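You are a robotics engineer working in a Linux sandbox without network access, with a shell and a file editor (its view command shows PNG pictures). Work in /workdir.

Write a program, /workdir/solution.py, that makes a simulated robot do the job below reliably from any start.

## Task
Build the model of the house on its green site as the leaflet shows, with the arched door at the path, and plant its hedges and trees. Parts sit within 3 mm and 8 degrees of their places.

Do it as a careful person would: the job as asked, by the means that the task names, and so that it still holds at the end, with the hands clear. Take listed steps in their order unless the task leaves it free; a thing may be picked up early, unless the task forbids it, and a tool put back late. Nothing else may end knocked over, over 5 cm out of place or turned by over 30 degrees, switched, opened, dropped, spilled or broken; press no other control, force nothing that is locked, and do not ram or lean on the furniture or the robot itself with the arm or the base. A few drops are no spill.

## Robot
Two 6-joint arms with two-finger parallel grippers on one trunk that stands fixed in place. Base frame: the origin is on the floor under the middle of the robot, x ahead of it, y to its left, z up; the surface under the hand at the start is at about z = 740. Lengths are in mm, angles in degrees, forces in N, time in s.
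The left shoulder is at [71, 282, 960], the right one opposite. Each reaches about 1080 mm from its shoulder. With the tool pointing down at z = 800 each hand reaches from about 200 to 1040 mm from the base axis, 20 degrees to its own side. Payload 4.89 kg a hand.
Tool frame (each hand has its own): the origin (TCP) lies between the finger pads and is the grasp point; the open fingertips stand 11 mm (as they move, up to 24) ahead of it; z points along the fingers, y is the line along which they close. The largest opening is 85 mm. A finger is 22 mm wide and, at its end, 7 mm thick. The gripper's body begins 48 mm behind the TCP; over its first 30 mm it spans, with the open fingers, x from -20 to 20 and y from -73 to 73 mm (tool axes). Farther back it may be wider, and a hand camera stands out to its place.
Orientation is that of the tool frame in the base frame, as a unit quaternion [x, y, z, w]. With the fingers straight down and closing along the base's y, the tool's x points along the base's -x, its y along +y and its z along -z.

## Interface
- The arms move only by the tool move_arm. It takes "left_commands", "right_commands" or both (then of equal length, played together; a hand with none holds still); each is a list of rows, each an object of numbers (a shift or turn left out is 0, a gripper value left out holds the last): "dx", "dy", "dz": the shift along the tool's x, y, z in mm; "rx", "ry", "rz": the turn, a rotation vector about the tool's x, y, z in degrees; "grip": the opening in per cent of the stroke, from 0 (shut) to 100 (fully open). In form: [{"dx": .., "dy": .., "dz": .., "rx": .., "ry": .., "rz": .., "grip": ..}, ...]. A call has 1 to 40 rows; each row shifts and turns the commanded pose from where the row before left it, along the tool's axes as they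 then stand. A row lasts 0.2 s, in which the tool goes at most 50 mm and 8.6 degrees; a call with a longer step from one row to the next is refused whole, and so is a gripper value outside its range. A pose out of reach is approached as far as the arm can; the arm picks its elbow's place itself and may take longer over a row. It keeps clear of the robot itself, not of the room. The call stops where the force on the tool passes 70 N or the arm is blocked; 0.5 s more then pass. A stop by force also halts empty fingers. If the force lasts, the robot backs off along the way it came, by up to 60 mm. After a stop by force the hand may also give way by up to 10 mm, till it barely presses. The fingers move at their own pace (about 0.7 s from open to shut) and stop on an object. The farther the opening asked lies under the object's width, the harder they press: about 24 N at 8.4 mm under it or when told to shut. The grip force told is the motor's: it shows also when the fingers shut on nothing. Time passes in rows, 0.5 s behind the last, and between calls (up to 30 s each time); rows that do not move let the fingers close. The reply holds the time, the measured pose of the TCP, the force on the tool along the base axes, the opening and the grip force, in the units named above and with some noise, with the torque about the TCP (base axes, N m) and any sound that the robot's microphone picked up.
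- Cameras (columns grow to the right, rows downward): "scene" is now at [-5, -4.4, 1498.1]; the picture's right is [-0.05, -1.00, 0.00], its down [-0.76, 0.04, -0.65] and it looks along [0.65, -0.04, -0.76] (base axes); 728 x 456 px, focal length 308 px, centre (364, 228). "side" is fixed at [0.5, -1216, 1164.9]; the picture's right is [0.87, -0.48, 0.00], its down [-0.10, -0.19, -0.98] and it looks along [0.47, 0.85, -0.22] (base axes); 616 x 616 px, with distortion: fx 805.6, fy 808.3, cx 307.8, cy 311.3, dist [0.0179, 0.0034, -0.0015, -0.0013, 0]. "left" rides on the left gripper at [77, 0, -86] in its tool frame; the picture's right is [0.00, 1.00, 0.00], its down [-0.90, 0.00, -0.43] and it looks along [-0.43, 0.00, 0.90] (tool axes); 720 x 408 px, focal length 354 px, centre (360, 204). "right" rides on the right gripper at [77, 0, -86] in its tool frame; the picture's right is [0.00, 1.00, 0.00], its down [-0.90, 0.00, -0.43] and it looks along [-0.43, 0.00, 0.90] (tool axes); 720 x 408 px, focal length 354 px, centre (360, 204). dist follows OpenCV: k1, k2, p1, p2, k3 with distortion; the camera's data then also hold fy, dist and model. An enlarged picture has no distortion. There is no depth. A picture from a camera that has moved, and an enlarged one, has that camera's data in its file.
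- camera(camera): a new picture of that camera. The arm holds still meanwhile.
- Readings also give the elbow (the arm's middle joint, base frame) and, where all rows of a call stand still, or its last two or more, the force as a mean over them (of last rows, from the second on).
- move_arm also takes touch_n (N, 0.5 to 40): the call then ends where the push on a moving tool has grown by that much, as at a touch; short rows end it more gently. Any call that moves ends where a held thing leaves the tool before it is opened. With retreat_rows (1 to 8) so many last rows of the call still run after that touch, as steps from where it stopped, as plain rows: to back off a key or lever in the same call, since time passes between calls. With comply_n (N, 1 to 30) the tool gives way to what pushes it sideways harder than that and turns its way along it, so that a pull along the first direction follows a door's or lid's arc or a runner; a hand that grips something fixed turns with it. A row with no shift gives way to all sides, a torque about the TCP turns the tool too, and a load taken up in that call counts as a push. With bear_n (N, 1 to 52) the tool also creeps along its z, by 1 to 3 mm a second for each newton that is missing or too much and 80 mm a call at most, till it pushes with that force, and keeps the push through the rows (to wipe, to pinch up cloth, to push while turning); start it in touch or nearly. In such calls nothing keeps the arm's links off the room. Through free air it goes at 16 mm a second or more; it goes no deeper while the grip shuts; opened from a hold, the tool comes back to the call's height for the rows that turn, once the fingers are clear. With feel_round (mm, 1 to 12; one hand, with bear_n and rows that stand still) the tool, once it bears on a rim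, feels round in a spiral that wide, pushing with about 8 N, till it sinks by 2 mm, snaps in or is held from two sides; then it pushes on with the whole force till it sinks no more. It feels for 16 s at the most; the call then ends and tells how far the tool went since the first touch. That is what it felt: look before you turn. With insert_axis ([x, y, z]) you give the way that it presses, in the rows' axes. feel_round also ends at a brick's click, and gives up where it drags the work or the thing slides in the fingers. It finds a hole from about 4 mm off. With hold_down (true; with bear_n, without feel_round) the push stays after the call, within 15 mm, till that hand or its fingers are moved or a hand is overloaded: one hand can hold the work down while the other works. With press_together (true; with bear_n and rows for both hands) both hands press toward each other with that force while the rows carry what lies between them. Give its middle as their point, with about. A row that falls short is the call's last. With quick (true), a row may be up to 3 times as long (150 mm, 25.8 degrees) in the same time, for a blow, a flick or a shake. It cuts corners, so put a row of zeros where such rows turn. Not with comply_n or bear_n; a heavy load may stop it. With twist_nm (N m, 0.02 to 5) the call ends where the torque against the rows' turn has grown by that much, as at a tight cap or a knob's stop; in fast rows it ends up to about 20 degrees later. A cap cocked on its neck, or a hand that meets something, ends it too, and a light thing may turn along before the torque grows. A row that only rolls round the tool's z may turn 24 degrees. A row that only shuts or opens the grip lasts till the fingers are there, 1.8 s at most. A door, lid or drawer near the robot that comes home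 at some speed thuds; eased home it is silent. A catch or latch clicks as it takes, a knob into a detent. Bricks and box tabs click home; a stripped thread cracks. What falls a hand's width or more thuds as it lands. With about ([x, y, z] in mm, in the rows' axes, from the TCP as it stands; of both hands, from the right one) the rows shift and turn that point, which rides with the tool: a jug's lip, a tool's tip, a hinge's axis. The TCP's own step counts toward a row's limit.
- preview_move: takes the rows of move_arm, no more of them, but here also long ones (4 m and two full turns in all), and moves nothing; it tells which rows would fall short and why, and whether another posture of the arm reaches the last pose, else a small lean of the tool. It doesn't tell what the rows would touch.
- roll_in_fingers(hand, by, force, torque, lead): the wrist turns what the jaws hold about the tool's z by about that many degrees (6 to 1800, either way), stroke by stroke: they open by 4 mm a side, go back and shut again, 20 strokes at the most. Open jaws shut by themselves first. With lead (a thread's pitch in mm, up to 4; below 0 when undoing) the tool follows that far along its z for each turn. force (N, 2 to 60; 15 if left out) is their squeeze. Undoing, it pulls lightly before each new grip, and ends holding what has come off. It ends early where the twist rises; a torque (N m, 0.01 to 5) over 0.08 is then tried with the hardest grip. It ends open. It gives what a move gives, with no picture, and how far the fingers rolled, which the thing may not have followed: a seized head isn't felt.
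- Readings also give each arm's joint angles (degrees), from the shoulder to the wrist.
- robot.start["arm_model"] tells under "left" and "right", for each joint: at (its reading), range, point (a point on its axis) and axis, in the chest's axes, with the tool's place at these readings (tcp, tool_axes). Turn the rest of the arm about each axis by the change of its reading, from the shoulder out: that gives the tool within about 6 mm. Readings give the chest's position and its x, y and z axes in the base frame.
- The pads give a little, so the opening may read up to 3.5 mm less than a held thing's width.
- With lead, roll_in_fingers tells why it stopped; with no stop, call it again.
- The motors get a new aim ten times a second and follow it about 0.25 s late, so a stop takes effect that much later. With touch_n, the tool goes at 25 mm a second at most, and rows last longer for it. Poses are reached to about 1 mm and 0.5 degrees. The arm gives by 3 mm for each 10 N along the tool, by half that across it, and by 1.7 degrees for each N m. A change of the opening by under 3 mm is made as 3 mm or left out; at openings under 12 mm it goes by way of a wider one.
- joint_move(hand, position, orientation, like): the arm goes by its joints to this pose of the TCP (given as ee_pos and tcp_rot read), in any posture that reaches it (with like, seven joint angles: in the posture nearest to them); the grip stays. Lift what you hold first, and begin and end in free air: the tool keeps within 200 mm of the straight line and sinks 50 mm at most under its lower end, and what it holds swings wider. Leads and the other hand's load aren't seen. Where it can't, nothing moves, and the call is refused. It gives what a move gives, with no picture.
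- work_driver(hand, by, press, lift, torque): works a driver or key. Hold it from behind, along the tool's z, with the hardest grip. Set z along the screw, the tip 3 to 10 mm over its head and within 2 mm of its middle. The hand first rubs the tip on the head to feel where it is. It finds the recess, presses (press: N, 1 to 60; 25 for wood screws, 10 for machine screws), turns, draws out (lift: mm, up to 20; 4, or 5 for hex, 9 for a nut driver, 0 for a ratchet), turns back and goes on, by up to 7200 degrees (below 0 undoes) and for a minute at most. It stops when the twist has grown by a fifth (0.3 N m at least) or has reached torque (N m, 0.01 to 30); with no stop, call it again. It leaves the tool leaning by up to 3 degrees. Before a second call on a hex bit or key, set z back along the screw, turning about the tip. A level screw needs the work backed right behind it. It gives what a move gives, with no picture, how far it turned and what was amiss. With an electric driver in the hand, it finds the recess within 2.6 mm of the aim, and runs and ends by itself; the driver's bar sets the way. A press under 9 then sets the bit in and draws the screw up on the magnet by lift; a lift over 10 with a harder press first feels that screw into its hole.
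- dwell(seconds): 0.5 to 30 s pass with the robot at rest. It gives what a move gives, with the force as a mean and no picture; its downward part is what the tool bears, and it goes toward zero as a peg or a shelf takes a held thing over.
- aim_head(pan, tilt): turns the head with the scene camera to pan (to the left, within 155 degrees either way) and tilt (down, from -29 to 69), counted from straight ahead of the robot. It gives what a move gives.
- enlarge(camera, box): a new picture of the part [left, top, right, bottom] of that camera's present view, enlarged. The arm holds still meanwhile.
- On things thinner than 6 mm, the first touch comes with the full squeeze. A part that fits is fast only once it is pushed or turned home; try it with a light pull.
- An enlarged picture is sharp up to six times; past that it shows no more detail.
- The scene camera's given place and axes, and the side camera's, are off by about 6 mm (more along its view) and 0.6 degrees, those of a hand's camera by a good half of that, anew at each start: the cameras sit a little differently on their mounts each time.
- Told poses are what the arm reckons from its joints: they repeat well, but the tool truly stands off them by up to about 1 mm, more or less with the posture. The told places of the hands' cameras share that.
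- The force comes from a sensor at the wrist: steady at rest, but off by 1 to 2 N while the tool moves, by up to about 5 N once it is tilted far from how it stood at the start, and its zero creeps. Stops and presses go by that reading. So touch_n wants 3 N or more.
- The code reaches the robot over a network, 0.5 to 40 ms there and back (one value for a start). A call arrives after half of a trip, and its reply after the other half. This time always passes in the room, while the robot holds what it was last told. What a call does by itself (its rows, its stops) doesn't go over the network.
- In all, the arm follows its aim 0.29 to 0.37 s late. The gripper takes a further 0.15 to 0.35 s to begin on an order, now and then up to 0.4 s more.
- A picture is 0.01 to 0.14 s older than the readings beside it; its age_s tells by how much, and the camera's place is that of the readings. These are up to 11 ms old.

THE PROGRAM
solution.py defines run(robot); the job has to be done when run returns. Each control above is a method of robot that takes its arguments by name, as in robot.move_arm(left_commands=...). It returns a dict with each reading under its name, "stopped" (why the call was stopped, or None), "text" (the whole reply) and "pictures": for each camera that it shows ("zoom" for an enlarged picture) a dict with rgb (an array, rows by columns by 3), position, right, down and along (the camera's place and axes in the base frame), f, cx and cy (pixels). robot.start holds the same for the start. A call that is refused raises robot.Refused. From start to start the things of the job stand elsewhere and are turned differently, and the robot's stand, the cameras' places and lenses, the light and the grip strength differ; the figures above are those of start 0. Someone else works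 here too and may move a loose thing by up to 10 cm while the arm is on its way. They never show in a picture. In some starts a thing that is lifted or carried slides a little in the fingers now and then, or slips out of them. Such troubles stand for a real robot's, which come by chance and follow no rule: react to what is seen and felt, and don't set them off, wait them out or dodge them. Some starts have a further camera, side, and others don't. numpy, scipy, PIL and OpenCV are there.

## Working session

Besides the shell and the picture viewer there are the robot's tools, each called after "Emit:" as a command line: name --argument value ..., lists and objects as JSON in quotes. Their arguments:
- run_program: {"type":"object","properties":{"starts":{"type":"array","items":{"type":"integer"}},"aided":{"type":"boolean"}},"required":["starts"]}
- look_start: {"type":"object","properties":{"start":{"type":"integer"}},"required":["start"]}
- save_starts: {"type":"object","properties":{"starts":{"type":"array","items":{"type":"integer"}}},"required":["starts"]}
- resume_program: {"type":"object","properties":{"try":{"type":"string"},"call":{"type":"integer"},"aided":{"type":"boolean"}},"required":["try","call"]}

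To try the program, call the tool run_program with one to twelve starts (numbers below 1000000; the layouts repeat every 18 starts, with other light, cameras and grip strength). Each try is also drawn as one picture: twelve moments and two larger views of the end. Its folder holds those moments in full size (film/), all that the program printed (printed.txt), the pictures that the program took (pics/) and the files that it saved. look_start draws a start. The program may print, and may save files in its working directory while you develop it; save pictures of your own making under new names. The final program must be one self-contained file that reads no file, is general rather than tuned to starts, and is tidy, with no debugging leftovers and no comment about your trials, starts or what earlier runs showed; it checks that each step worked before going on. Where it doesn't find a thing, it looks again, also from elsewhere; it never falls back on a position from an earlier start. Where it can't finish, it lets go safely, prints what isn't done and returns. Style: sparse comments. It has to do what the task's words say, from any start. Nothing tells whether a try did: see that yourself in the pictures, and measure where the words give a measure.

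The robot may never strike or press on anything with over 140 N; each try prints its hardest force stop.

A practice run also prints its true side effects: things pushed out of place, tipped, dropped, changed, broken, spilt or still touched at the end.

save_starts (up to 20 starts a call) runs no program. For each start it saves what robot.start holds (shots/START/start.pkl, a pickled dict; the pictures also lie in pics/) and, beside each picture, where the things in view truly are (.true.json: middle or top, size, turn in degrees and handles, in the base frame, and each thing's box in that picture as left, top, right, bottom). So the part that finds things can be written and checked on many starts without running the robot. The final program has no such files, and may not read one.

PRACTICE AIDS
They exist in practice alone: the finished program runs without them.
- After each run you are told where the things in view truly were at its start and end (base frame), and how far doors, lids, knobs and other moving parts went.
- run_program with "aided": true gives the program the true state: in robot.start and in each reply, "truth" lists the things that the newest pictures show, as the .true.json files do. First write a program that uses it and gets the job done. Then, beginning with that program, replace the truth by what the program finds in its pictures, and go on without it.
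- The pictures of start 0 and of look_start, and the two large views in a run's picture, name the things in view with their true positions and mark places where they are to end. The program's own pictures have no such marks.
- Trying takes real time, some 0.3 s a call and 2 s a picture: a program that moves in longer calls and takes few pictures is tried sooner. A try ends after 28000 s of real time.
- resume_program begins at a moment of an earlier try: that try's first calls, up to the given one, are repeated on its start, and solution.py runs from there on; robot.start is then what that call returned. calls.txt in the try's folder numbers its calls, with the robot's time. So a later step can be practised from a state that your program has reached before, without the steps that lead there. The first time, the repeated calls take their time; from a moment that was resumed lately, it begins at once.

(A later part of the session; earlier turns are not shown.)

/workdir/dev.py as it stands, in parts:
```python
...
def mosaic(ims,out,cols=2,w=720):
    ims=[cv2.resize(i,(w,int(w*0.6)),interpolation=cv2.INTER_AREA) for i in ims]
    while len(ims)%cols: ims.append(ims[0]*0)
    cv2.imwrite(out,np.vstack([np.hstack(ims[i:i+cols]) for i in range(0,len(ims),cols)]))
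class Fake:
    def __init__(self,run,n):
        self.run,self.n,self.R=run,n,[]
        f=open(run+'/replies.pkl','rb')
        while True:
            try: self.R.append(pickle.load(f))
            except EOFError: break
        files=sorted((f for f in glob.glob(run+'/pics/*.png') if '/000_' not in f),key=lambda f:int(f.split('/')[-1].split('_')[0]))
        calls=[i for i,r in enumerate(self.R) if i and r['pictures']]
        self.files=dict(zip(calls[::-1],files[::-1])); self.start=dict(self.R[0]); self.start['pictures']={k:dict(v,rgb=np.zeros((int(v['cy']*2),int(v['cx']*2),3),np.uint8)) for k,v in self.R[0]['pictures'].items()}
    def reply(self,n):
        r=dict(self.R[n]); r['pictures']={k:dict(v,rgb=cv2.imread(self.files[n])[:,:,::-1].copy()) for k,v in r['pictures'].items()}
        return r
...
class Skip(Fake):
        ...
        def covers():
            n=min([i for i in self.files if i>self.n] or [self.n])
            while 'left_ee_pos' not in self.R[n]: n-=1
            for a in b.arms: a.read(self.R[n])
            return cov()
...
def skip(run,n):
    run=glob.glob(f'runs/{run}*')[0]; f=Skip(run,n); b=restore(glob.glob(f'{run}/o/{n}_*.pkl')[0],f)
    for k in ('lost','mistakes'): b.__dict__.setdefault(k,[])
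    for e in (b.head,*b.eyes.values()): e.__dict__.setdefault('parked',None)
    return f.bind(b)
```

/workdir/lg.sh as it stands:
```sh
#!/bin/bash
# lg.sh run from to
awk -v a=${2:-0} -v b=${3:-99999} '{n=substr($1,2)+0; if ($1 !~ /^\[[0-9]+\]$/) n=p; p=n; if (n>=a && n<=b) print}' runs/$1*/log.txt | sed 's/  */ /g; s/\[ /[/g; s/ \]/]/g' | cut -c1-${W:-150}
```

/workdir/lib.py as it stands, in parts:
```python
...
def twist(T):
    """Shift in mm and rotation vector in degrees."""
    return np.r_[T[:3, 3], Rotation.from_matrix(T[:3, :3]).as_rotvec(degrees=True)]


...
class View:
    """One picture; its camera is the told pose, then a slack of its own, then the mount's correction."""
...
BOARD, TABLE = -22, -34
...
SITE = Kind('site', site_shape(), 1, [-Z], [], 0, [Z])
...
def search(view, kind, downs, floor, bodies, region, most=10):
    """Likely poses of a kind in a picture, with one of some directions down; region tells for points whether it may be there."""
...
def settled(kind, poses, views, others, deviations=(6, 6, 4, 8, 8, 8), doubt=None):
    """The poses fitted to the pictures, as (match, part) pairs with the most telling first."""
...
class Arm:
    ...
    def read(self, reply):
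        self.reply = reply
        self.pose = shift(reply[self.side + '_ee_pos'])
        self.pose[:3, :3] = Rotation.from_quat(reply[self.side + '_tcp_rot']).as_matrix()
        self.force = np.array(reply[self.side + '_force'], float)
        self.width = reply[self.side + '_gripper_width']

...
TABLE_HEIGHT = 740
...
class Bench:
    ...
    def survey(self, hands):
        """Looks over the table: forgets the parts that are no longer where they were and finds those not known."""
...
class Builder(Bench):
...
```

Emit:
run_program --starts '[26,28,29,30,31,32,33,34,35,1000,20001,300002]' --aided false

```text
start 26: the program ran to its end; ended at 1186 s after 644 calls; force stops 0; side effects: none; picture: runs/026_start26/film.png
truly, at the start (base frame, mm): arched wall middle [763.0, 292.0, 788.0], turned -90.0 degrees; stone wall middle [720.0, 292.0, 788.0], turned -90.0 degrees; long slatted wall middle [677.0, 292.0, 782.0], turned -90.0 degrees; long slatted wall middle [634.0, 292.0, 782.0], turned -90.0 degrees; short white wall middle [763.0, 434.0, 788.0], turned -90.0 degrees; tall glazed wall middle [720.0, 434.0, 788.0], turned -90.0 degrees; short slatted wall middle [677.0, 434.0, 782.0], turned -90.0 degrees; low glazed wall middle [634.0, 434.0, 782.0], turned -90.0 degrees; partition middle [591.0, 434.0, 784.0], turned -90.0 degrees; staircase middle [462.0, 331.0, 779.0], turned 176.0 degrees; porch column middle [515.0, 456.0, 790.0], turned -90.0 degrees; porch column middle [515.0, 404.0, 790.0], turned -90.0 degrees; canopy floor middle [687.0, -246.0, 777.0], turned -174.0 degrees; flat roof middle [530.0, -222.0, 768.0], turned -90.0 degrees; chimney middle [557.0, 367.0, 774.0], turned -85.0 degrees; hedge middle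 [488.0, 133.0, 764.0], turned -108.0 degrees
truly, at the end (base frame, mm): arched wall middle [649.0, 50.0, 799.0], turned -90.0 degrees; stone wall middle [751.0, 50.0, 799.0], turned 90.0 degrees; long slatted wall middle [751.0, 49.0, 862.0], turned -90.0 degrees; long slatted wall middle [648.0, 50.0, 862.0], turned -90.0 degrees; short white wall middle [701.0, 117.0, 799.0], turned 180.0 degrees; tall glazed wall middle [700.0, -17.0, 799.0], turned 0.0 degrees; short slatted wall middle [700.0, 116.0, 862.0], turned 180.0 degrees; low glazed wall middle [700.0, -17.0, 862.0], turned 0.0 degrees; partition middle [700.0, 32.0, 795.0], turned -1.0 degrees; staircase middle [700.0, 88.0, 795.0], turned -90.0 degrees; porch column middle [616.0, 110.0, 797.0], turned -90.0 degrees; porch column middle [616.0, -10.0, 797.0], turned -90.0 degrees; canopy floor middle [682.0, 49.0, 852.0], turned -90.0 degrees; flat roof middle [701.0, 49.0, 900.0], turned -90.0 degrees; chimney middle [728.0, 95.0, 913.0], turned 0.0 degrees; hedge middle [573.0, 125.0, 780.0], turned -90.0 degrees
The house is built and planted.
2548s real, cpu 463, 644 calls, placed 20

start 28: the program ran to its end; ended at 1172 s after 661 calls; force stops 0; side effects: none; picture: runs/026_start28/film.png
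truly, at the start (base frame, mm): arched wall middle [763.0, 192.0, 788.0], turned -90.0 degrees; stone wall middle [720.0, 192.0, 788.0], turned -90.0 degrees; long slatted wall middle [677.0, 192.0, 782.0], turned -90.0 degrees; long slatted wall middle [634.0, 192.0, 782.0], turned -90.0 degrees; short white wall middle [763.0, 334.0, 788.0], turned -90.0 degrees; tall glazed wall middle [720.0, 334.0, 788.0], turned -90.0 degrees; short slatted wall middle [677.0, 334.0, 782.0], turned -90.0 degrees; low glazed wall middle [634.0, 334.0, 782.0], turned -90.0 degrees; partition middle [591.0, 334.0, 784.0], turned -90.0 degrees; staircase middle [550.0, 190.0, 779.0], turned -111.0 degrees; porch column middle [515.0, 356.0, 790.0], turned -90.0 degrees; porch column middle [515.0, 304.0, 790.0], turned -90.0 degrees; canopy floor middle [686.0, -337.0, 777.0], turned 73.0 degrees; flat roof middle [482.0, -333.0, 768.0], turned 87.0 degrees; chimney middle [603.0, 245.0, 774.0], turned 124.0 degrees; hedge middle [497.0, -37.0, 764.0], turned -111.0 degrees
truly, at the end (base frame, mm): arched wall middle [649.0, -50.0, 799.0], turned -90.0 degrees; stone wall middle [751.0, -50.0, 799.0], turned 90.0 degrees; long slatted wall middle [750.0, -51.0, 862.0], turned -90.0 degrees; long slatted wall middle [648.0, -51.0, 862.0], turned -90.0 degrees; short white wall middle [700.0, 17.0, 799.0], turned 180.0 degrees; tall glazed wall middle [700.0, -117.0, 799.0], turned 0.0 degrees; short slatted wall middle [700.0, 16.0, 862.0], turned 180.0 degrees; low glazed wall middle [700.0, -118.0, 862.0], turned 0.0 degrees; partition middle [700.0, -68.0, 795.0], turned 0.0 degrees; staircase middle [700.0, -12.0, 795.0], turned -90.0 degrees; porch column middle [616.0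, 10.0, 797.0], turned -90.0 degrees; porch column middle [616.0, -110.0, 797.0], turned -90.0 degrees; canopy floor middle [681.0, -51.0, 852.0], turned -90.0 degrees; flat roof middle [699.0, -50.0, 900.0], turned -90.0 degrees; chimney middle [727.0, -5.0, 913.0], turned -180.0 degrees; hedge middle [573.0, 25.0, 780.0], turned -90.0 degrees
The house is built and planted.
2570s real, cpu 465, 661 calls, placed 20

start 29: the program ran to its end; ended at 1223 s after 666 calls; force stops 0; side effects: none; picture: runs/026_start29/film.png
truly, at the start (base frame, mm): arched wall middle [863.0, 242.0, 788.0], turned -90.0 degrees; stone wall middle [820.0, 242.0, 788.0], turned -90.0 degrees; long slatted wall middle [777.0, 242.0, 782.0], turned -90.0 degrees; long slatted wall middle [734.0, 242.0, 782.0], turned -90.0 degrees; short white wall middle [863.0, 384.0, 788.0], turned -90.0 degrees; tall glazed wall middle [820.0, 384.0, 788.0], turned -90.0 degrees; short slatted wall middle [777.0, 384.0, 782.0], turned -90.0 degrees; low glazed wall middle [734.0, 384.0, 782.0], turned -90.0 degrees; partition middle [691.0, 384.0, 784.0], turned -90.0 degrees; staircase middle [539.0, 413.0, 774.0], turned -81.0 degrees; porch column middle [615.0, 406.0, 790.0], turned -90.0 degrees; porch column middle [615.0, 354.0, 790.0], turned -90.0 degrees; canopy floor middle [803.0, -272.0, 777.0], turned -90.0 degrees; flat roof middle [615.0, -269.0, 768.0], turned -177.0 degrees; chimney middle [667.0, 326.0, 774.0], turned -86.0 degrees; hedge middle [562.0, 111.0, 764.0], turned -60.0 degrees
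truly, at the end (base frame, mm): arched wall middle [749.0, 0.0, 799.0], turned -90.0 degrees; stone wall middle [851.0, 0.0, 799.0], turned 90.0 degrees; long slatted wall middle [850.0, -1.0, 862.0], turned -90.0 degrees; long slatted wall middle [748.0, 0.0, 862.0], turned -90.0 degrees; short white wall middle [799.0, 67.0, 799.0], turned 180.0 degrees; tall glazed wall middle [799.0, -67.0, 799.0], turned 0.0 degrees; short slatted wall middle [800.0, 67.0, 862.0], turned 180.0 degrees; low glazed wall middle [799.0, -67.0, 862.0], turned 0.0 degrees; partition middle [799.0, -18.0, 795.0], turned 0.0 degrees; staircase middle [800.0, 38.0, 795.0], turned -90.0 degrees; porch column middle [716.0, 60.0, 797.0], turned -90.0 degrees; porch column middle [715.0, -60.0, 797.0], turned -90.0 degrees; canopy floor middle [781.0, 0.0, 852.0], turned -90.0 degrees; flat roof middle [800.0, -1.0, 900.0], turned -90.0 degrees; chimney middle [828.0, 45.0, 913.0], turned -1.0 degrees; hedge middle [672.0, 75.0, 780.0], turned -90.0 degrees
short slatted wall: it does not sit right
The house is built and planted.
2832s real, cpu 582, 666 calls, placed 20

start 30: the program ran to its end; ended at 1252 s after 711 calls; force stops 0; side effects: none; picture: runs/026_start30/film.png
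truly, at the start (base frame, mm): arched wall middle [763.0, 142.0, 788.0], turned -90.0 degrees; stone wall middle [720.0, 142.0, 788.0], turned -90.0 degrees; long slatted wall middle [677.0, 142.0, 782.0], turned -90.0 degrees; long slatted wall middle [634.0, 142.0, 782.0], turned -90.0 degrees; short white wall middle [763.0, 284.0, 788.0], turned -90.0 degrees; tall glazed wall middle [720.0, 284.0, 788.0], turned -90.0 degrees; short slatted wall middle [677.0, 284.0, 782.0], turned -90.0 degrees; low glazed wall middle [634.0, 284.0, 782.0], turned -90.0 degrees; partition middle [591.0, 284.0, 784.0], turned -90.0 degrees; staircase middle [514.0, 88.0, 779.0], turned -47.0 degrees; porch column middle [515.0, 306.0, 790.0], turned -90.0 degrees; porch column middle [515.0, 254.0, 790.0], turned -90.0 degrees; canopy floor middle [692.0, -358.0, 777.0], turned 180.0 degrees; flat roof middle [530.0, -372.0, 768.0], turned -90.0 degrees; chimney middle [570.0, 223.0, 774.0], turned -10.0 degrees; hedge middle [477.0, -8.0, 764.0], turned 123.0 degrees
truly, at the end (base frame, mm): arched wall middle [649.0, -100.0, 799.0], turned -90.0 degrees; stone wall middle [751.0, -100.0, 799.0], turned -90.0 degrees; long slatted wall middle [751.0, -100.0, 862.0], turned -90.0 degrees; long slatted wall middle [649.0, -100.0, 862.0], turned -90.0 degrees; short white wall middle [700.0, -33.0, 799.0], turned 180.0 degrees; tall glazed wall middle [700.0, -167.0, 799.0], turned 180.0 degrees; short slatted wall middle [700.0, -33.0, 862.0], turned 180.0 degrees; low glazed wall middle [699.0, -167.0, 862.0], turned 0.0 degrees; partition middle [700.0, -118.0, 795.0], turned 0.0 degrees; staircase middle [700.0, -62.0, 795.0], turned -90.0 degrees; porch column middle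 [616.0, -40.0, 797.0], turned -90.0 degrees; porch column middle [616.0, -160.0, 797.0], turned -90.0 degrees; canopy floor middle [682.0, -100.0, 852.0], turned -90.0 degrees; flat roof middle [700.0, -100.0, 900.0], turned -90.0 degrees; chimney middle [728.0, -55.0, 913.0], turned 90.0 degrees; hedge middle [573.0, -25.0, 780.0], turned -90.0 degrees
long slatted wall: it slipped out of the fingers
roof: it slipped out of the fingers
roof: the grip missed
The house is built and planted.
2578s real, cpu 459, 711 calls, placed 20

start 31: the program ran to its end; ended at 1219 s after 694 calls; force stops 0; side effects: none; picture: runs/026_start31/film.png
truly, at the start (base frame, mm): arched wall middle [813.0, 142.0, 788.0], turned -90.0 degrees; stone wall middle [770.0, 142.0, 788.0], turned -90.0 degrees; long slatted wall middle [727.0, 142.0, 782.0], turned -90.0 degrees; long slatted wall middle [684.0, 142.0, 782.0], turned -90.0 degrees; short white wall middle [813.0, 284.0, 788.0], turned -90.0 degrees; tall glazed wall middle [770.0, 284.0, 788.0], turned -90.0 degrees; short slatted wall middle [727.0, 284.0, 782.0], turned -90.0 degrees; low glazed wall middle [684.0, 284.0, 782.0], turned -90.0 degrees; partition middle [641.0, 284.0, 784.0], turned -90.0 degrees; staircase middle [543.0, 181.0, 779.0], turned 54.0 degrees; porch column middle [565.0, 306.0, 790.0], turned -90.0 degrees; porch column middle [565.0, 254.0, 790.0], turned -90.0 degrees; canopy floor middle [753.0, -372.0, 777.0], turned -90.0 degrees; flat roof middle [580.0, -372.0, 768.0], turned -90.0 degrees; chimney middle [633.0, 215.0, 774.0], turned -50.0 degrees; hedge middle [529.0, -50.0, 764.0], turned 134.0 degrees
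truly, at the end (base frame, mm): arched wall middle [699.0, -100.0, 799.0], turned -90.0 degrees; stone wall middle [801.0, -100.0, 799.0], turned 90.0 degrees; long slatted wall middle [801.0, -100.0, 862.0], turned -90.0 degrees; long slatted wall middle [698.0, -100.0, 862.0], turned 90.0 degrees; short white wall middle [750.0, -33.0, 799.0], turned 180.0 degrees; tall glazed wall middle [749.0, -167.0, 799.0], turned 0.0 degrees; short slatted wall middle [750.0, -33.0, 862.0], turned 180.0 degrees; low glazed wall middle [750.0, -167.0, 862.0], turned 180.0 degrees; partition middle [750.0, -118.0, 795.0], turned 180.0 degrees; staircase middle [750.0, -62.0, 795.0], turned -90.0 degrees; porch column middle [666.0, -40.0, 797.0], turned -90.0 degrees; porch column middle [666.0, -160.0, 797.0], turned -90.0 degrees; canopy floor middle [731.0, -100.0, 852.0], turned -90.0 degrees; flat roof middle [750.0, -101.0, 900.0], turned -90.0 degrees; chimney middle [778.0, -55.0, 913.0], turned 0.0 degrees; hedge middle [623.0, -25.0, 780.0], turned -90.0 degrees
The house is built and planted.
2653s real, cpu 450, 694 calls, placed 20

start 32: the program did not end by itself; ended at 71 s after 41 calls; force stops 0; side effects: none; picture: runs/026_start32/film.png
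truly, at the start (base frame, mm): arched wall middle [763.0, 292.0, 788.0], turned -90.0 degrees; stone wall middle [720.0, 292.0, 788.0], turned -90.0 degrees; long slatted wall middle [677.0, 292.0, 782.0], turned -90.0 degrees; long slatted wall middle [634.0, 292.0, 782.0], turned -90.0 degrees; short white wall middle [763.0, 434.0, 788.0], turned -90.0 degrees; tall glazed wall middle [720.0, 434.0, 788.0], turned -90.0 degrees; short slatted wall middle [677.0, 434.0, 782.0], turned -90.0 degrees; low glazed wall middle [634.0, 434.0, 782.0], turned -90.0 degrees; partition middle [591.0, 434.0, 784.0], turned -90.0 degrees; staircase middle [468.0, 328.0, 779.0], turned -94.0 degrees; porch column middle [515.0, 456.0, 790.0], turned -90.0 degrees; porch column middle [515.0, 404.0, 790.0], turned -90.0 degrees; canopy floor middle [703.0, -222.0, 777.0], turned -90.0 degrees; flat roof middle [530.0, -222.0, 768.0], turned -90.0 degrees; chimney middle [577.0, 370.0, 774.0], turned 162.0 degrees; hedge middle [513.0, 159.0, 764.0], turned 95.0 degrees
truly, at the end (base frame, mm): arched wall middle [763.0, 292.0, 788.0], turned -90.0 degrees; stone wall middle [720.0, 292.0, 788.0], turned -90.0 degrees; long slatted wall middle [677.0, 292.0, 782.0], turned -90.0 degrees; long slatted wall middle [634.0, 292.0, 782.0], turned -90.0 degrees; short white wall middle [763.0, 434.0, 788.0], turned -90.0 degrees; tall glazed wall middle [720.0, 434.0, 788.0], turned -90.0 degrees; short slatted wall middle [677.0, 434.0, 782.0], turned -90.0 degrees; low glazed wall middle [634.0, 434.0, 782.0], turned -90.0 degrees; partition middle [591.0, 434.0, 784.0], turned -90.0 degrees; staircase middle [468.0, 328.0, 779.0], turned -94.0 degrees; porch column middle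 [515.0, 456.0, 790.0], turned -90.0 degrees; porch column middle [515.0, 404.0, 790.0], turned -90.0 degrees; canopy floor middle [703.0, -222.0, 777.0], turned -90.0 degrees; flat roof middle [530.0, -222.0, 768.0], turned -90.0 degrees; chimney middle [577.0, 370.0, 774.0], turned 162.0 degrees; hedge middle [513.0, 159.0, 764.0], turned 95.0 degrees

start 33: the program ran to its end; ended at 1129 s after 639 calls; force stops 0; side effects: none; picture: runs/026_start33/film.png
truly, at the start (base frame, mm): arched wall middle [763.0, 192.0, 788.0], turned -90.0 degrees; stone wall middle [720.0, 192.0, 788.0], turned -90.0 degrees; long slatted wall middle [677.0, 192.0, 782.0], turned -90.0 degrees; long slatted wall middle [634.0, 192.0, 782.0], turned -90.0 degrees; short white wall middle [763.0, 334.0, 788.0], turned -90.0 degrees; tall glazed wall middle [720.0, 334.0, 788.0], turned -90.0 degrees; short slatted wall middle [677.0, 334.0, 782.0], turned -90.0 degrees; low glazed wall middle [634.0, 334.0, 782.0], turned -90.0 degrees; partition middle [591.0, 334.0, 784.0], turned -90.0 degrees; staircase middle [473.0, 364.0, 779.0], turned -166.0 degrees; porch column middle [515.0, 356.0, 790.0], turned -90.0 degrees; porch column middle [515.0, 304.0, 790.0], turned -90.0 degrees; canopy floor middle [703.0, -322.0, 777.0], turned -90.0 degrees; flat roof middle [530.0, -322.0, 768.0], turned -90.0 degrees; chimney middle [580.0, 247.0, 774.0], turned 50.0 degrees; hedge middle [496.0, 58.0, 764.0], turned -111.0 degrees
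truly, at the end (base frame, mm): arched wall middle [649.0, -50.0, 799.0], turned -90.0 degrees; stone wall middle [751.0, -50.0, 799.0], turned -90.0 degrees; long slatted wall middle [751.0, -50.0, 862.0], turned 90.0 degrees; long slatted wall middle [648.0, -50.0, 862.0], turned 90.0 degrees; short white wall middle [700.0, 17.0, 799.0], turned 180.0 degrees; tall glazed wall middle [699.0, -117.0, 799.0], turned 0.0 degrees; short slatted wall middle [699.0, 17.0, 862.0], turned 180.0 degrees; low glazed wall middle [700.0, -117.0, 862.0], turned 0.0 degrees; partition middle [700.0, -68.0, 795.0], turned 0.0 degrees; staircase middle [700.0, -12.0, 795.0], turned -90.0 degrees; porch column middle [616.0, 10.0, 797.0], turned -90.0 degrees; porch column middle [616.0, -110.0, 797.0], turned -90.0 degrees; canopy floor middle [681.0, -50.0, 852.0], turned -90.0 degrees; flat roof middle [700.0, -50.0, 900.0], turned -90.0 degrees; chimney middle [728.0, -4.0, 913.0], turned 90.0 degrees; hedge middle [573.0, 25.0, 780.0], turned -90.0 degrees
The house is built and planted.
2440s real, cpu 424, 639 calls, placed 20

start 34: the program ran to its end; ended at 4877 s after 1382 calls; force stops 0; side effects: none; picture: runs/026_start34/film.png
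truly, at the start (base frame, mm): arched wall middle [763.0, 192.0, 788.0], turned -90.0 degrees; stone wall middle [720.0, 192.0, 788.0], turned -90.0 degrees; long slatted wall middle [677.0, 192.0, 782.0], turned -90.0 degrees; long slatted wall middle [634.0, 192.0, 782.0], turned -90.0 degrees; short white wall middle [763.0, 334.0, 788.0], turned -90.0 degrees; tall glazed wall middle [720.0, 334.0, 788.0], turned -90.0 degrees; short slatted wall middle [677.0, 334.0, 782.0], turned -90.0 degrees; low glazed wall middle [634.0, 334.0, 782.0], turned -90.0 degrees; partition middle [591.0, 334.0, 784.0], turned -90.0 degrees; staircase middle [509.0, 173.0, 779.0], turned 115.0 degrees; porch column middle [515.0, 356.0, 790.0], turned -90.0 degrees; porch column middle [515.0, 304.0, 790.0], turned -90.0 degrees; canopy floor middle [694.0, -317.0, 777.0], turned 11.0 degrees; flat roof middle [530.0, -322.0, 768.0], turned -90.0 degrees; chimney middle [568.0, 258.0, 774.0], turned 139.0 degrees; hedge middle [473.0, 98.0, 764.0], turned -62.0 degrees
truly, at the end (base frame, mm): arched wall middle [649.0, -51.0, 799.0], turned -90.0 degrees; stone wall middle [751.0, -51.0, 799.0], turned -90.0 degrees; long slatted wall middle [752.0, -51.0, 862.0], turned -90.0 degrees; long slatted wall middle [649.0, -51.0, 862.0], turned 90.0 degrees; short white wall middle [701.0, 17.0, 799.0], turned -180.0 degrees; tall glazed wall middle [701.0, -118.0, 799.0], turned 0.0 degrees; short slatted wall middle [700.0, 16.0, 862.0], turned 179.0 degrees; low glazed wall middle [700.0, -118.0, 862.0], turned 179.0 degrees; partition middle [700.0, -69.0, 795.0], turned 0.0 degrees; staircase middle [700.0, -13.0, 795.0], turned -90.0 degrees; porch column middle [616.0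, 10.0, 797.0], turned -90.0 degrees; porch column middle [616.0, -110.0, 797.0], turned -90.0 degrees; canopy floor middle [682.0, -51.0, 852.0], turned -90.0 degrees; flat roof middle [703.0, -51.0, 901.0], turned -91.0 degrees; chimney middle [568.0, 258.0, 774.0], turned 139.0 degrees; hedge middle [473.0, 98.0, 764.0], turned -62.0 degrees
stone wall: it slipped out of the fingers
roof: it does not sit right
long slatted wall: it is not to be seen
long slatted wall: it is not to be seen
long slatted wall: it is not to be seen
long slatted wall: it is not to be seen
long slatted wall: it is not to be seen
long slatted wall: it is not to be seen
long slatted wall: it is not to be seen
long slatted wall: it is not to be seen
long slatted wall: it is not to be seen
Stopped: it is not to be seen
Not in place: long slatted wall, low glazed wall, short slatted wall, roof, chimney, cypress, round tree, round tree, hedge, hedge
8598s real, cpu 4896, 1382 calls, placed 13

start 35: the program ran to its end; ended at 1197 s after 671 calls; force stops 0; side effects: none; picture: runs/026_start35/film.png
truly, at the start (base frame, mm): arched wall middle [763.0, 242.0, 788.0], turned -90.0 degrees; stone wall middle [720.0, 242.0, 788.0], turned -90.0 degrees; long slatted wall middle [677.0, 242.0, 782.0], turned -90.0 degrees; long slatted wall middle [634.0, 242.0, 782.0], turned -90.0 degrees; short white wall middle [763.0, 384.0, 788.0], turned -90.0 degrees; tall glazed wall middle [720.0, 384.0, 788.0], turned -90.0 degrees; short slatted wall middle [677.0, 384.0, 782.0], turned -90.0 degrees; low glazed wall middle [634.0, 384.0, 782.0], turned -90.0 degrees; partition middle [591.0, 384.0, 784.0], turned -90.0 degrees; staircase middle [498.0, 313.0, 779.0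], turned -78.0 degrees; porch column middle [515.0, 406.0, 790.0], turned -90.0 degrees; porch column middle [515.0, 354.0, 790.0], turned -90.0 degrees; canopy floor middle [703.0, -272.0, 777.0], turned -90.0 degrees; flat roof middle [516.0, -275.0, 768.0], turned -15.0 degrees; chimney middle [558.0, 298.0, 774.0], turned 76.0 degrees; hedge middle [468.0, 117.0, 764.0], turned 92.0 degrees
truly, at the end (base frame, mm): arched wall middle [649.0, 0.0, 799.0], turned -90.0 degrees; stone wall middle [751.0, -1.0, 799.0], turned 90.0 degrees; long slatted wall middle [750.0, 0.0, 862.0], turned 90.0 degrees; long slatted wall middle [648.0, 0.0, 862.0], turned 90.0 degrees; short white wall middle [700.0, 67.0, 799.0], turned 180.0 degrees; tall glazed wall middle [700.0, -67.0, 799.0], turned 180.0 degrees; short slatted wall middle [699.0, 67.0, 862.0], turned 180.0 degrees; low glazed wall middle [699.0, -67.0, 862.0], turned 0.0 degrees; partition middle [700.0, -18.0, 795.0], turned 0.0 degrees; staircase middle [700.0, 38.0, 795.0], turned -90.0 degrees; porch column middle [616.0, 59.0, 797.0], turned -90.0 degrees; porch column middle [616.0, -61.0, 797.0], turned -90.0 degrees; canopy floor middle [681.0, 0.0, 852.0], turned -90.0 degrees; flat roof middle [699.0, 0.0, 900.0], turned -90.0 degrees; chimney middle [727.0, 46.0, 913.0], turned 180.0 degrees; hedge middle [573.0, 75.0, 780.0], turned -90.0 degrees
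The house is built and planted.
2619s real, cpu 457, 671 calls, placed 20

start 1000: the program ran to its end; ended at 18 s after 13 calls; force stops 0; side effects: none; picture: runs/026_start1000/film.png
truly, at the start (base frame, mm): arched wall middle [763.0, 192.0, 788.0], turned -90.0 degrees; stone wall middle [720.0, 192.0, 788.0], turned -90.0 degrees; long slatted wall middle [677.0, 192.0, 782.0], turned -90.0 degrees; long slatted wall middle [634.0, 192.0, 782.0], turned -90.0 degrees; short white wall middle [763.0, 334.0, 788.0], turned -90.0 degrees; tall glazed wall middle [720.0, 334.0, 788.0], turned -90.0 degrees; short slatted wall middle [677.0, 334.0, 782.0], turned -90.0 degrees; low glazed wall middle [634.0, 334.0, 782.0], turned -90.0 degrees; partition middle [591.0, 334.0, 784.0], turned -90.0 degrees; staircase middle [550.0, 190.0, 779.0], turned -111.0 degrees; porch column middle [515.0, 356.0, 790.0], turned -90.0 degrees; porch column middle [515.0, 304.0, 790.0], turned -90.0 degrees; canopy floor middle [686.0, -337.0, 777.0], turned 73.0 degrees; flat roof middle [482.0, -333.0, 768.0], turned 87.0 degrees; chimney middle [603.0, 245.0, 774.0], turned 124.0 degrees; hedge middle [497.0, -37.0, 764.0], turned -111.0 degrees
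truly, at the end (base frame, mm): arched wall middle [763.0, 192.0, 788.0], turned -90.0 degrees; stone wall middle [720.0, 192.0, 788.0], turned -90.0 degrees; long slatted wall middle [677.0, 192.0, 782.0], turned -90.0 degrees; long slatted wall middle [634.0, 192.0, 782.0], turned -90.0 degrees; short white wall middle [763.0, 334.0, 788.0], turned -90.0 degrees; tall glazed wall middle [720.0, 334.0, 788.0], turned -90.0 degrees; short slatted wall middle [677.0, 334.0, 782.0], turned -90.0 degrees; low glazed wall middle [634.0, 334.0, 782.0], turned -90.0 degrees; partition middle [591.0, 334.0, 784.0], turned -90.0 degrees; staircase middle [550.0, 190.0, 779.0], turned -111.0 degrees; porch column middle [515.0, 356.0, 790.0], turned -90.0 degrees; porch column middle [515.0, 304.0, 790.0], turned -90.0 degrees; canopy floor middle [686.0, -337.0, 777.0], turned 73.0 degrees; flat roof middle [482.0, -333.0, 768.0], turned 87.0 degrees; chimney middle [603.0, 245.0, 774.0], turned 124.0 degrees; hedge middle [497.0, -37.0, 764.0], turned -111.0 degrees
Stopped: the site is not to be seen
Not in place: partition, staircase, stone wall, arched wall, tall glazed wall, short white wall, column, column, canopy floor, long slatted wall, long slatted wall, low glazed wall, short slatted wall, roof, chimney, cypress, round tree, round tree, hedge, hedge
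22s real, cpu 8, 13 calls, placed 0

start 20001: the program ran to its end; ended at 1268 s after 688 calls; force stops 0; side effects: none; picture: runs/026_start20001/film.png
truly, at the start (base frame, mm): arched wall middle [813.0, 142.0, 788.0], turned -90.0 degrees; stone wall middle [770.0, 142.0, 788.0], turned -90.0 degrees; long slatted wall middle [727.0, 142.0, 782.0], turned -90.0 degrees; long slatted wall middle [684.0, 142.0, 782.0], turned -90.0 degrees; short white wall middle [813.0, 284.0, 788.0], turned -90.0 degrees; tall glazed wall middle [770.0, 284.0, 788.0], turned -90.0 degrees; short slatted wall middle [727.0, 284.0, 782.0], turned -90.0 degrees; low glazed wall middle [684.0, 284.0, 782.0], turned -90.0 degrees; partition middle [641.0, 284.0, 784.0], turned -90.0 degrees; staircase middle [545.0, 32.0, 779.0], turned 51.0 degrees; porch column middle [565.0, 306.0, 790.0], turned -90.0 degrees; porch column middle [565.0, 254.0, 790.0], turned -90.0 degrees; canopy floor middle [753.0, -372.0, 777.0], turned -90.0 degrees; flat roof middle [571.0, -380.0, 768.0], turned -161.0 degrees; chimney middle [652.0, 206.0, 774.0], turned -52.0 degrees; hedge middle [557.0, -77.0, 764.0], turned 81.0 degrees
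truly, at the end (base frame, mm): arched wall middle [699.0, -100.0, 799.0], turned -90.0 degrees; stone wall middle [801.0, -100.0, 799.0], turned -90.0 degrees; long slatted wall middle [801.0, -100.0, 862.0], turned 90.0 degrees; long slatted wall middle [699.0, -100.0, 862.0], turned 90.0 degrees; short white wall middle [750.0, -33.0, 799.0], turned 0.0 degrees; tall glazed wall middle [751.0, -167.0, 799.0], turned 0.0 degrees; short slatted wall middle [751.0, -33.0, 862.0], turned -180.0 degrees; low glazed wall middle [750.0, -167.0, 862.0], turned 0.0 degrees; partition middle [750.0, -118.0, 795.0], turned 0.0 degrees; staircase middle [750.0, -62.0, 795.0], turned -90.0 degrees; porch column middle [666.0, -40.0, 797.0], turned -90.0 degrees; porch column middle [666.0, -160.0, 797.0], turned -90.0 degrees; canopy floor middle [732.0, -100.0, 852.0], turned -90.0 degrees; flat roof middle [750.0, -101.0, 900.0], turned -90.0 degrees; chimney middle [777.0, -55.0, 913.0], turned 0.0 degrees; hedge middle [623.0, -25.0, 780.0], turned -90.0 degrees
low glazed wall: it slipped out of the fingers
low glazed wall: it slipped out of the fingers
The house is built and planted.
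2821s real, cpu 571, 688 calls, placed 20

start 300002: the program ran to its end; ended at 1221 s after 661 calls; force stops 0; side effects: none; picture: runs/026_start300002/film.png
truly, at the start (base frame, mm): arched wall middle [763.0, 292.0, 788.0], turned -90.0 degrees; stone wall middle [720.0, 292.0, 788.0], turned -90.0 degrees; long slatted wall middle [677.0, 292.0, 782.0], turned -90.0 degrees; long slatted wall middle [634.0, 292.0, 782.0], turned -90.0 degrees; short white wall middle [763.0, 434.0, 788.0], turned -90.0 degrees; tall glazed wall middle [720.0, 434.0, 788.0], turned -90.0 degrees; short slatted wall middle [677.0, 434.0, 782.0], turned -90.0 degrees; low glazed wall middle [634.0, 434.0, 782.0], turned -90.0 degrees; partition middle [591.0, 434.0, 784.0], turned -90.0 degrees; staircase middle [468.0, 328.0, 779.0], turned -94.0 degrees; porch column middle [515.0, 456.0, 790.0], turned -90.0 degrees; porch column middle [515.0, 404.0, 790.0], turned -90.0 degrees; canopy floor middle [703.0, -222.0, 777.0], turned -90.0 degrees; flat roof middle [530.0, -222.0, 768.0], turned -90.0 degrees; chimney middle [577.0, 370.0, 774.0], turned 162.0 degrees; hedge middle [513.0, 159.0, 764.0], turned 95.0 degrees
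truly, at the end (base frame, mm): arched wall middle [649.0, 50.0, 799.0], turned -90.0 degrees; stone wall middle [751.0, 50.0, 799.0], turned -90.0 degrees; long slatted wall middle [751.0, 50.0, 862.0], turned 90.0 degrees; long slatted wall middle [649.0, 50.0, 862.0], turned 90.0 degrees; short white wall middle [699.0, 117.0, 799.0], turned 180.0 degrees; tall glazed wall middle [699.0, -17.0, 799.0], turned 180.0 degrees; short slatted wall middle [700.0, 117.0, 862.0], turned 180.0 degrees; low glazed wall middle [699.0, -17.0, 862.0], turned 0.0 degrees; partition middle [700.0, 32.0, 795.0], turned 0.0 degrees; staircase middle [700.0, 88.0, 795.0], turned -90.0 degrees; porch column middle [616.0, 110.0, 797.0], turned -90.0 degrees; porch column middle [616.0, -10.0, 797.0], turned -90.0 degrees; canopy floor middle [682.0, 49.0, 852.0], turned -90.0 degrees; flat roof middle [699.0, 50.0, 900.0], turned -90.0 degrees; chimney middle [727.0, 96.0, 913.0], turned -90.0 degrees; hedge middle [573.0, 125.0, 780.0], turned 90.0 degrees
The house is built and planted.
2669s real, cpu 494, 661 calls, placed 20
```

```bash
cd /workdir; cat runs/026_start32/printed.txt; tail -5 runs/026_start32/log.txt | cut -c1-200; tail -4 runs/026_start32/calls.txt; ls runs/026_start32 runs/026_start32/o; dmesg 2>/dev/null | tail -8; free -m; cat /sys/fs/cgroup/memory.events 2>/dev/null; cat /sys/fs/cgroup/memory.max 2>/dev/null; ls runs/026_start1000/pics
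```

```text
[34]   send l 9  miss [-0.1  0.2 -0.3] [ 0.1  0.  -0.2] F [ 0.2  0.  -1.1] T [1 2 1] w 85.2 
[36]   send l 13  miss [-0.4  0.2 -0.2] [-0.2 -0.   0.3] F [-0.2  0.6 -1. ] T [-18  -5   6] w 85.2 
[37]   send r 13  miss [ 0.2  0.1 -1. ] [ 0.1 -0.1 -0.1] F [0.2 0.  0.2] T [ 0  3 -1] w 85.2 
[39]   send r 9  miss [ 0.2 -0.2  0.5] [ 0.1 -0.1 -0.1] F [0.9 0.4 0.4] T [-7 14  1] w 85.2 
[41]   send r 13  miss [0.3 0.1 0.7] [-0.2  0.   0. ] F [-1.1  0.2 -0.3] T [ -1  -8 -13] w 85.2 
38 65.3 s camera
39 67.9 s move_arm
40 67.9 s camera
41 71.3 s move_arm
runs/026_start32:
calls.txt
film
film.png
log.txt
o
pics
printed.txt
replies.pkl
solution.py

runs/026_start32/o:
28_survey.pkl
               total        used        free      shared  buff/cache   available
Mem:            3987         384        3298          13         551        3603
Swap:              0           0           0
000_left.json
000_left.png
000_right.json
000_right.png
000_scene.json
000_scene.png
000_side.json
000_side.png
004_scene.json
004_scene.png
005_zoom.json
005_zoom.png
006_zoom.json
006_zoom.png
008_scene.json
008_scene.png
009_zoom.json
009_zoom.png
010_zoom.json
010_zoom.png
012_scene.json
012_scene.png
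013_zoom.json
013_zoom.png
014_zoom.json
014_zoom.png
```

```bash
cd /workdir && python3 - <<'E'
from dev import *
fs=sorted(glob.glob('runs/026_start1000/pics/0*_*.png'))
fs=[f for f in fs if '/000_' not in f][:4]
print(fs)
mosaic([cv2.imread(f) for f in fs],'v/a.jpg')
E
```

```text
['runs/026_start1000/pics/004_scene.png', 'runs/026_start1000/pics/005_zoom.png', 'runs/026_start1000/pics/006_zoom.png', 'runs/026_start1000/pics/008_scene.png']
```

View /workdir/v/a.jpg

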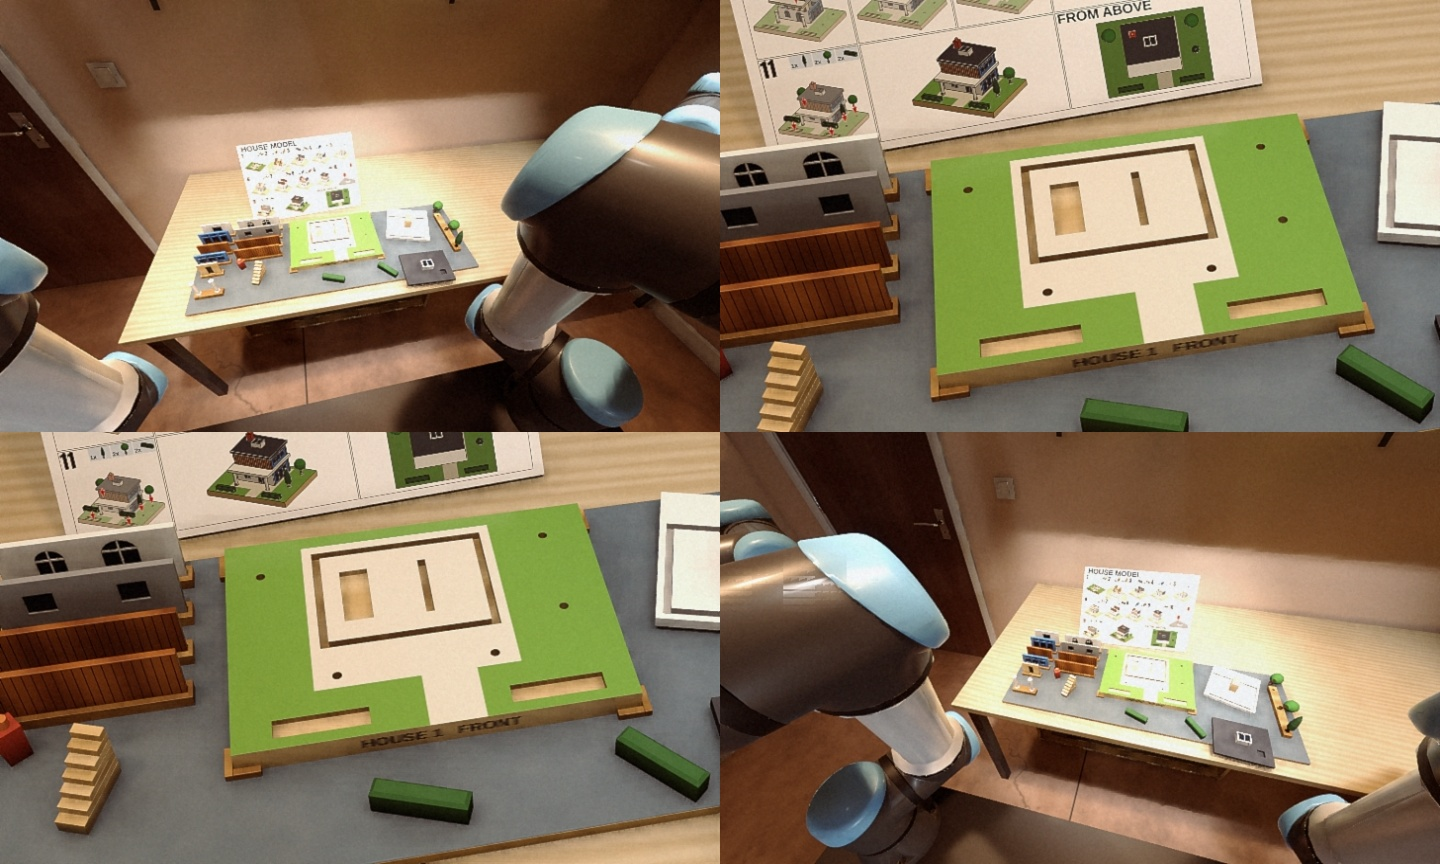

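```bash
cd /workdir && cat > t10.py <<'E'
from dev import *
F=Fake('runs/026_start1000',0)
b=Builder(F)
for n in (3,7):
    for a in b.arms: a.read(F.R[2])
    view=View(F.reply(n)['pictures']['scene'],b.head.mount,b.covers())
    poses = search(view, SITE, [-Z], TABLE_HEIGHT + BOARD - TABLE, (), lambda p: np.hypot(*p.T[:2]) < 1200, 6)
    for T in poses: print('  cand',twist(T))
    for k,(m, site) in enumerate(settled(SITE, poses, [view], (), (20, 20, 3, 0.5, 0.5, 5))):
        print(twist(site.T),m.edges,m.colours,m.quality)
        if k<2:
            near=View(F.reply(n+1+k)['pictures']['zoom'],b.head.mount,view.covers)
            for m,s in settled(SITE, [site.T, site.T @ SITE.twins[0]], [near], (), (20, 20, 3, 0.5, 0.5, 5)): print('    near',twist(s.T),m.edges,m.colours,m.quality)
E
python3 t10.py
cat > t11.py <<'E'
from dev import *
import resource
print('import',resource.getrusage(0).ru_maxrss/1024)
b=skip('026_start300002',28)
t=time.time(); b.survey(True); print(time.time()-t, len(b.parts), resource.getrusage(0).ru_maxrss/1024)
E
ls runs/026_start300002/o | head -3; ls runs/026_start300002/o/*survey*; python3 t11.py
```

```text
  cand [625.89 -17.3  774.     0.     0.   180.  ]
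  cand [706.1  -96.84 774.     0.     0.   -15.  ]
  cand [ 732.86  -18.54  774.     -0.     -0.   -157.5 ]
  cand [729.1   11.59 774.     0.     0.    22.5 ]
  cand [715.89  29.77 774.     0.     0.    97.5 ]
  cand [709.88  -3.18 774.     0.     0.    -7.5 ]
[734.45   4.3  773.75   0.03   0.06  20.07] 0.460966417951085 0.4715772704539462 0.4641496737019433
    near [ 675.48  -38.67  776.46   -0.4    -0.55 -160.3 ] 0.25228623439988124 0.7489555806314908 0.40128703826936407
    near [729.78   0.16 774.67   0.33   0.13  18.47] 0.24013789248660794 0.545715946096765 0.331811308569655
[620.06 -15.28 774.13  -0.14  -0.1  179.2 ] 0.5127026908391865 0.4227763529757026 0.4585011424558439
    near [698.05   8.15 774.91   0.39  -0.45   3.72] 0.33472856334313156 0.4161682747382532 0.3253287514999212
    near [ 613.37  -20.56  774.08    0.67    0.11 -179.74] 0.2313666430099444 0.49763717897661514 0.3112478037999456
[ 706.17 -100.59  774.15    0.07   -0.1   -14.06] 0.5197066643819852 0.4017185121601135 0.4360287308755372
[709.11  -3.68 774.71   0.11  -0.09  -9.69] 0.52060641303853 0.37483180497963886 0.40170583560050144
[721.02  30.47 774.16  -0.03   0.07  96.01] 0.5000238066845686 0.361040348858104 0.36936911819473317
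[ 722.32  -15.92  773.49   -0.12   -0.   -154.16] 0.3854163436183507 0.4008348799550686 0.34087678447443465
  cand [704.15   6.29 774.     0.     0.    15.  ]
  cand [625.14 -23.7  774.     0.     0.   180.  ]
  cand [ 719.54 -106.82  774.      0.      0.    -15.  ]
  cand [713.75 -43.22 774.     0.     0.   -82.5 ]
  cand [716.64  27.89 774.     0.     0.    90.  ]
  cand [757.02 136.79 774.     0.     0.   -15.  ]
[712.29  -3.97 774.44  -0.02  -0.03  18.27] 0.4789196603374521 0.5192297113342037 0.49101267563647755
    near [ 650.53  -40.83  776.36   -0.19   -0.33 -163.21] 0.23785059943103584 0.7802169402274564 0.400560501669962
    near [723.13  -7.2  774.16   0.23  -0.09  16.65] 0.2560080968233337 0.6055880574341748 0.36088208500658603
[ 632.74  -22.2   773.12   -0.36   -0.07 -179.69] 0.47539551820375625 0.49046335179613243 0.47991586828146904
    near [704.74  -3.37 772.48  -0.27  -0.56  -0.21] 0.48756722392666796 0.5257971058426113 0.49903618850145093
    near [ 634.53  -29.91  770.89   -0.47    0.22 -177.67] 0.3098807137688802 0.691388205192717 0.42433296119603126
[717.29 -47.7  773.54  -0.2    0.16 -88.81] 0.5976934144291052 0.3542148229255347 0.4288646599035687
[713.73  21.11 774.2    0.12  -0.06  90.51] 0.5068699810668629 0.4031629434306614 0.4289208132066638
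[722.34 -97.72 774.03  -0.04   0.05 -11.64] 0.4995605046923582 0.40931243385818805 0.43179851730029517
[757.31 123.41 773.86   0.06   0.04 -16.58] 0.4924814723184302 0.25243702271854884 0.22290516015701461
101.jpg
108_measure_load.pkl
111.jpg
runs/026_start300002/o/28_survey.pkl
runs/026_start300002/o/656_survey.pkl
import 85.59375
96.9605963230133 20 434.078125
```

```bash
cd /workdir && n=$(grep -n "STEP 13" runs/026_start34/log.txt | head -1 | sed 's/.*\[\([0-9]*\)\].*/\1/'); W=170 ./lg.sh 026_start34 $((n-8)) $((n+50)) | cut -c1-170
```

```text
[482] send l 3 8 miss [0.9 -0.1 1.9] [-0. 0.2 -0.4] F [-0.2 -1. 4.] T [18 15 1] w 5.9 
[485] measure 0.88/0.71 3 [0.4 66.8 60.8 0.1 -0.1 -0.6] [-0.4 -0.3 52.8 0. -0. -0.3] 
[485] in hand [0.6 -0.2 0.5 -0.2 -0.3 0.2] 
[486] grip 14 14.1 [0. -0.9 -0.2] 
[487] send l 8 miss [0.6 -0.4 0.3] [-0. 0.1 -0.4] F [0. -0.9 -1.] T [13 2 0] w 14.1 
[490] measure 0.89/0.84 3 [0.3 66.9 60.8 0.3 0.1 -0.6] [-0.5 -0.4 52.8 -0. 0. -0.3] 
[490] DONE 12 [0.4 0.7]
[490] STEP 13 roof
[491] send l 13 miss [1.6 -0.5 0.7] [-0.1 -0.2 -0.1] F [1.5 -2.3 -1.3] T [15 13 -3] w 14.1 
[492] grip 85 85.1 [1.5 -2.2 -1.3] 
[495] measure 0.97/0.71 3 [50.4 -0.5 60.9 0.1 0.2 89.6] [-0.3 -0.3 52.6 0. -0. -0.3] 
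[495] askew 9 0.2
[495] measure 0.97/0.43 3 [-51.3 -0. 60.9 -0.1 -0.1 89.8] [-0.3 -0.3 52.7 -0. -0. -0.3] 
[495] askew 10 0.2
[495] measure 0.96/0.90 3 [-0.4 -66.8 61.5 0.3 -0.1 -0.5] [-0.3 -0.3 52.6 -0. -0. -0.3] 
[495] askew 11 0.3
[495] measure 0.96/0.73 3 [0.8 66.7 60.9 -0. -0.1 -0.6] [-0.3 -0.3 52.7 -0. -0. -0.3] 
[495] askew 12 0.0
[495] plan 1s right 10.3 [0. 0. 17.] w28 stance 0.1 t0 o38
[496] send r 9 miss [0.4 -0.7 -0.1] [0.1 0.2 -0.2] F [-0.1 0.7 0.4] T [-12 -3 2] w 85.1 
[499] inspect 1s [-170.2 -272. -21.9 -0.1 0. -0.] 
[499] plan 0s right 9.9 [0. 0. 17.] w28 stance -0.3 t0 o38
[500] grip 38 37.7 [-0.1 0.5 0.6] 
[501] send r 3 miss [-0.2 0.3 0.1] [0. -0.3 -0.1] F [-0.2 0.8 0.4] T [-13 -5 1] w 37.7 
[502] send r 16 6 miss [0.2 0.3 -1.3] [0. -0.3 -0.1] F [-1. 1.1 0.5] T [-17 -15 2] w 37.7 
[503] send r 1 miss [0.3 0.3 -1.3] [0. 0.1 -0.1] F [-0.3 0.6 0.4] T [-9 -4 2] w 37.7 
[504] grip 0 28.1 [-0.3 0.5 -0.1] 
[505] send r 7 miss [-0.2 0.3 -0.4] [0. 0.1 -0.1] F [-0.5 1.3 -1.7] T [-20 -9 -1] w 28.1 
[506] send r 21 miss [0.2 0.1 -1.7] [-0.1 0.1 0.1] F [-1.1 1.1 -1.4] T [-17 -17 1] w 28.1 
[509] measure 0.94/0.69 3 [0.6 0. 142. 0. -0.1 -0.] [-0.3 -0.3 53.1 0.1 -0.1 -0.3] 
[509] in hand [-0.2 -0.7 -1. 0.2 -0.1 -0.2] 
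[510] send r 7 10 miss [-0.1 -0.6 -0.4] [-0.1 -0. -0.2] F [-0.3 1.2 -0.8] T [-19 -6 1] w 28.1 
[511] send r 4 7 miss [0.2 -0.5 -0.6] [-0.1 -0. -0.2] F [-0.6 1.3 -0.7] T [-19 -8 1] w 28.1 
[512] send r 2 8 miss [-0.4 0.1 1.5] [0.1 -0. -0.5] F [-0.4 1.5 2.7] T [-17 -1 1] w 28.1 
[515] measure 0.93/0.70 3 [-0.3 -0.2 109.9 0. -0. -0.6] [-0.3 -0.2 52.8 -0. -0.1 -0.3] 
[515] in hand [0.4 -0.1 0.2 0. 0.1 0.1] 
[516] grip 36 36.3 [-0.3 0.7 2.6] 
[517] send r 8 miss [-0.1 -0.7 -0.3] [0.1 -0. -0.5] F [-0.2 0.6 -0.4] T [-11 -5 -1] w 36.3 
[520] measure 0.95/0.76 3 [3. -0.4 110.1 0.1 -0.1 -0.5] [-0.3 -0.3 52.9 -0. -0. -0.3] 
[520] TROUBLE it does not sit right
[521] send r 12 miss [-1.6 -0. -0.3] [-0. -0.1 -0.1] F [-0.7 -0.9 0.5] T [3 -6 -5] w 36.3 
[522] grip 85 85.1 [-0.5 -1. 0.6] 
[526] send r 14 miss [0.6 0.3 -0.2] [-0. -0. -0.2] F [-0.7 0.8 1.6] T [-13 -21 5] w 85.1 
[528] send r 15 miss [0.1 -0.7 0.1] [-0. -0.1 -0.2] F [-0.6 0.4 0.5] T [-10 -8 -1] w 85.1 
[530] send r 10 miss [1.7 -0.7 -0.1] [0.1 0.1 0.3] F [-0.3 0.1 0.4] T [-10 0 -3] w 85.1 
[530] HUNT 73s roof missing 1
[533] SURVEY 48s missing ['long slatted wall', 'low glazed wall', 'short slatted wall']
[537] send l 14 miss [-0.2 -0.3 -1.7] [0.1 0.2 -0.4] F [-0.1 -0.6 -0.6] T [5 3 -2] w 85.1 
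[539] send l 15 miss [-0.2 0.6 1.1] [0. 0.2 -0.] F [0.1 -1.7 -0.4] T [22 3 2] w 85.1 
```

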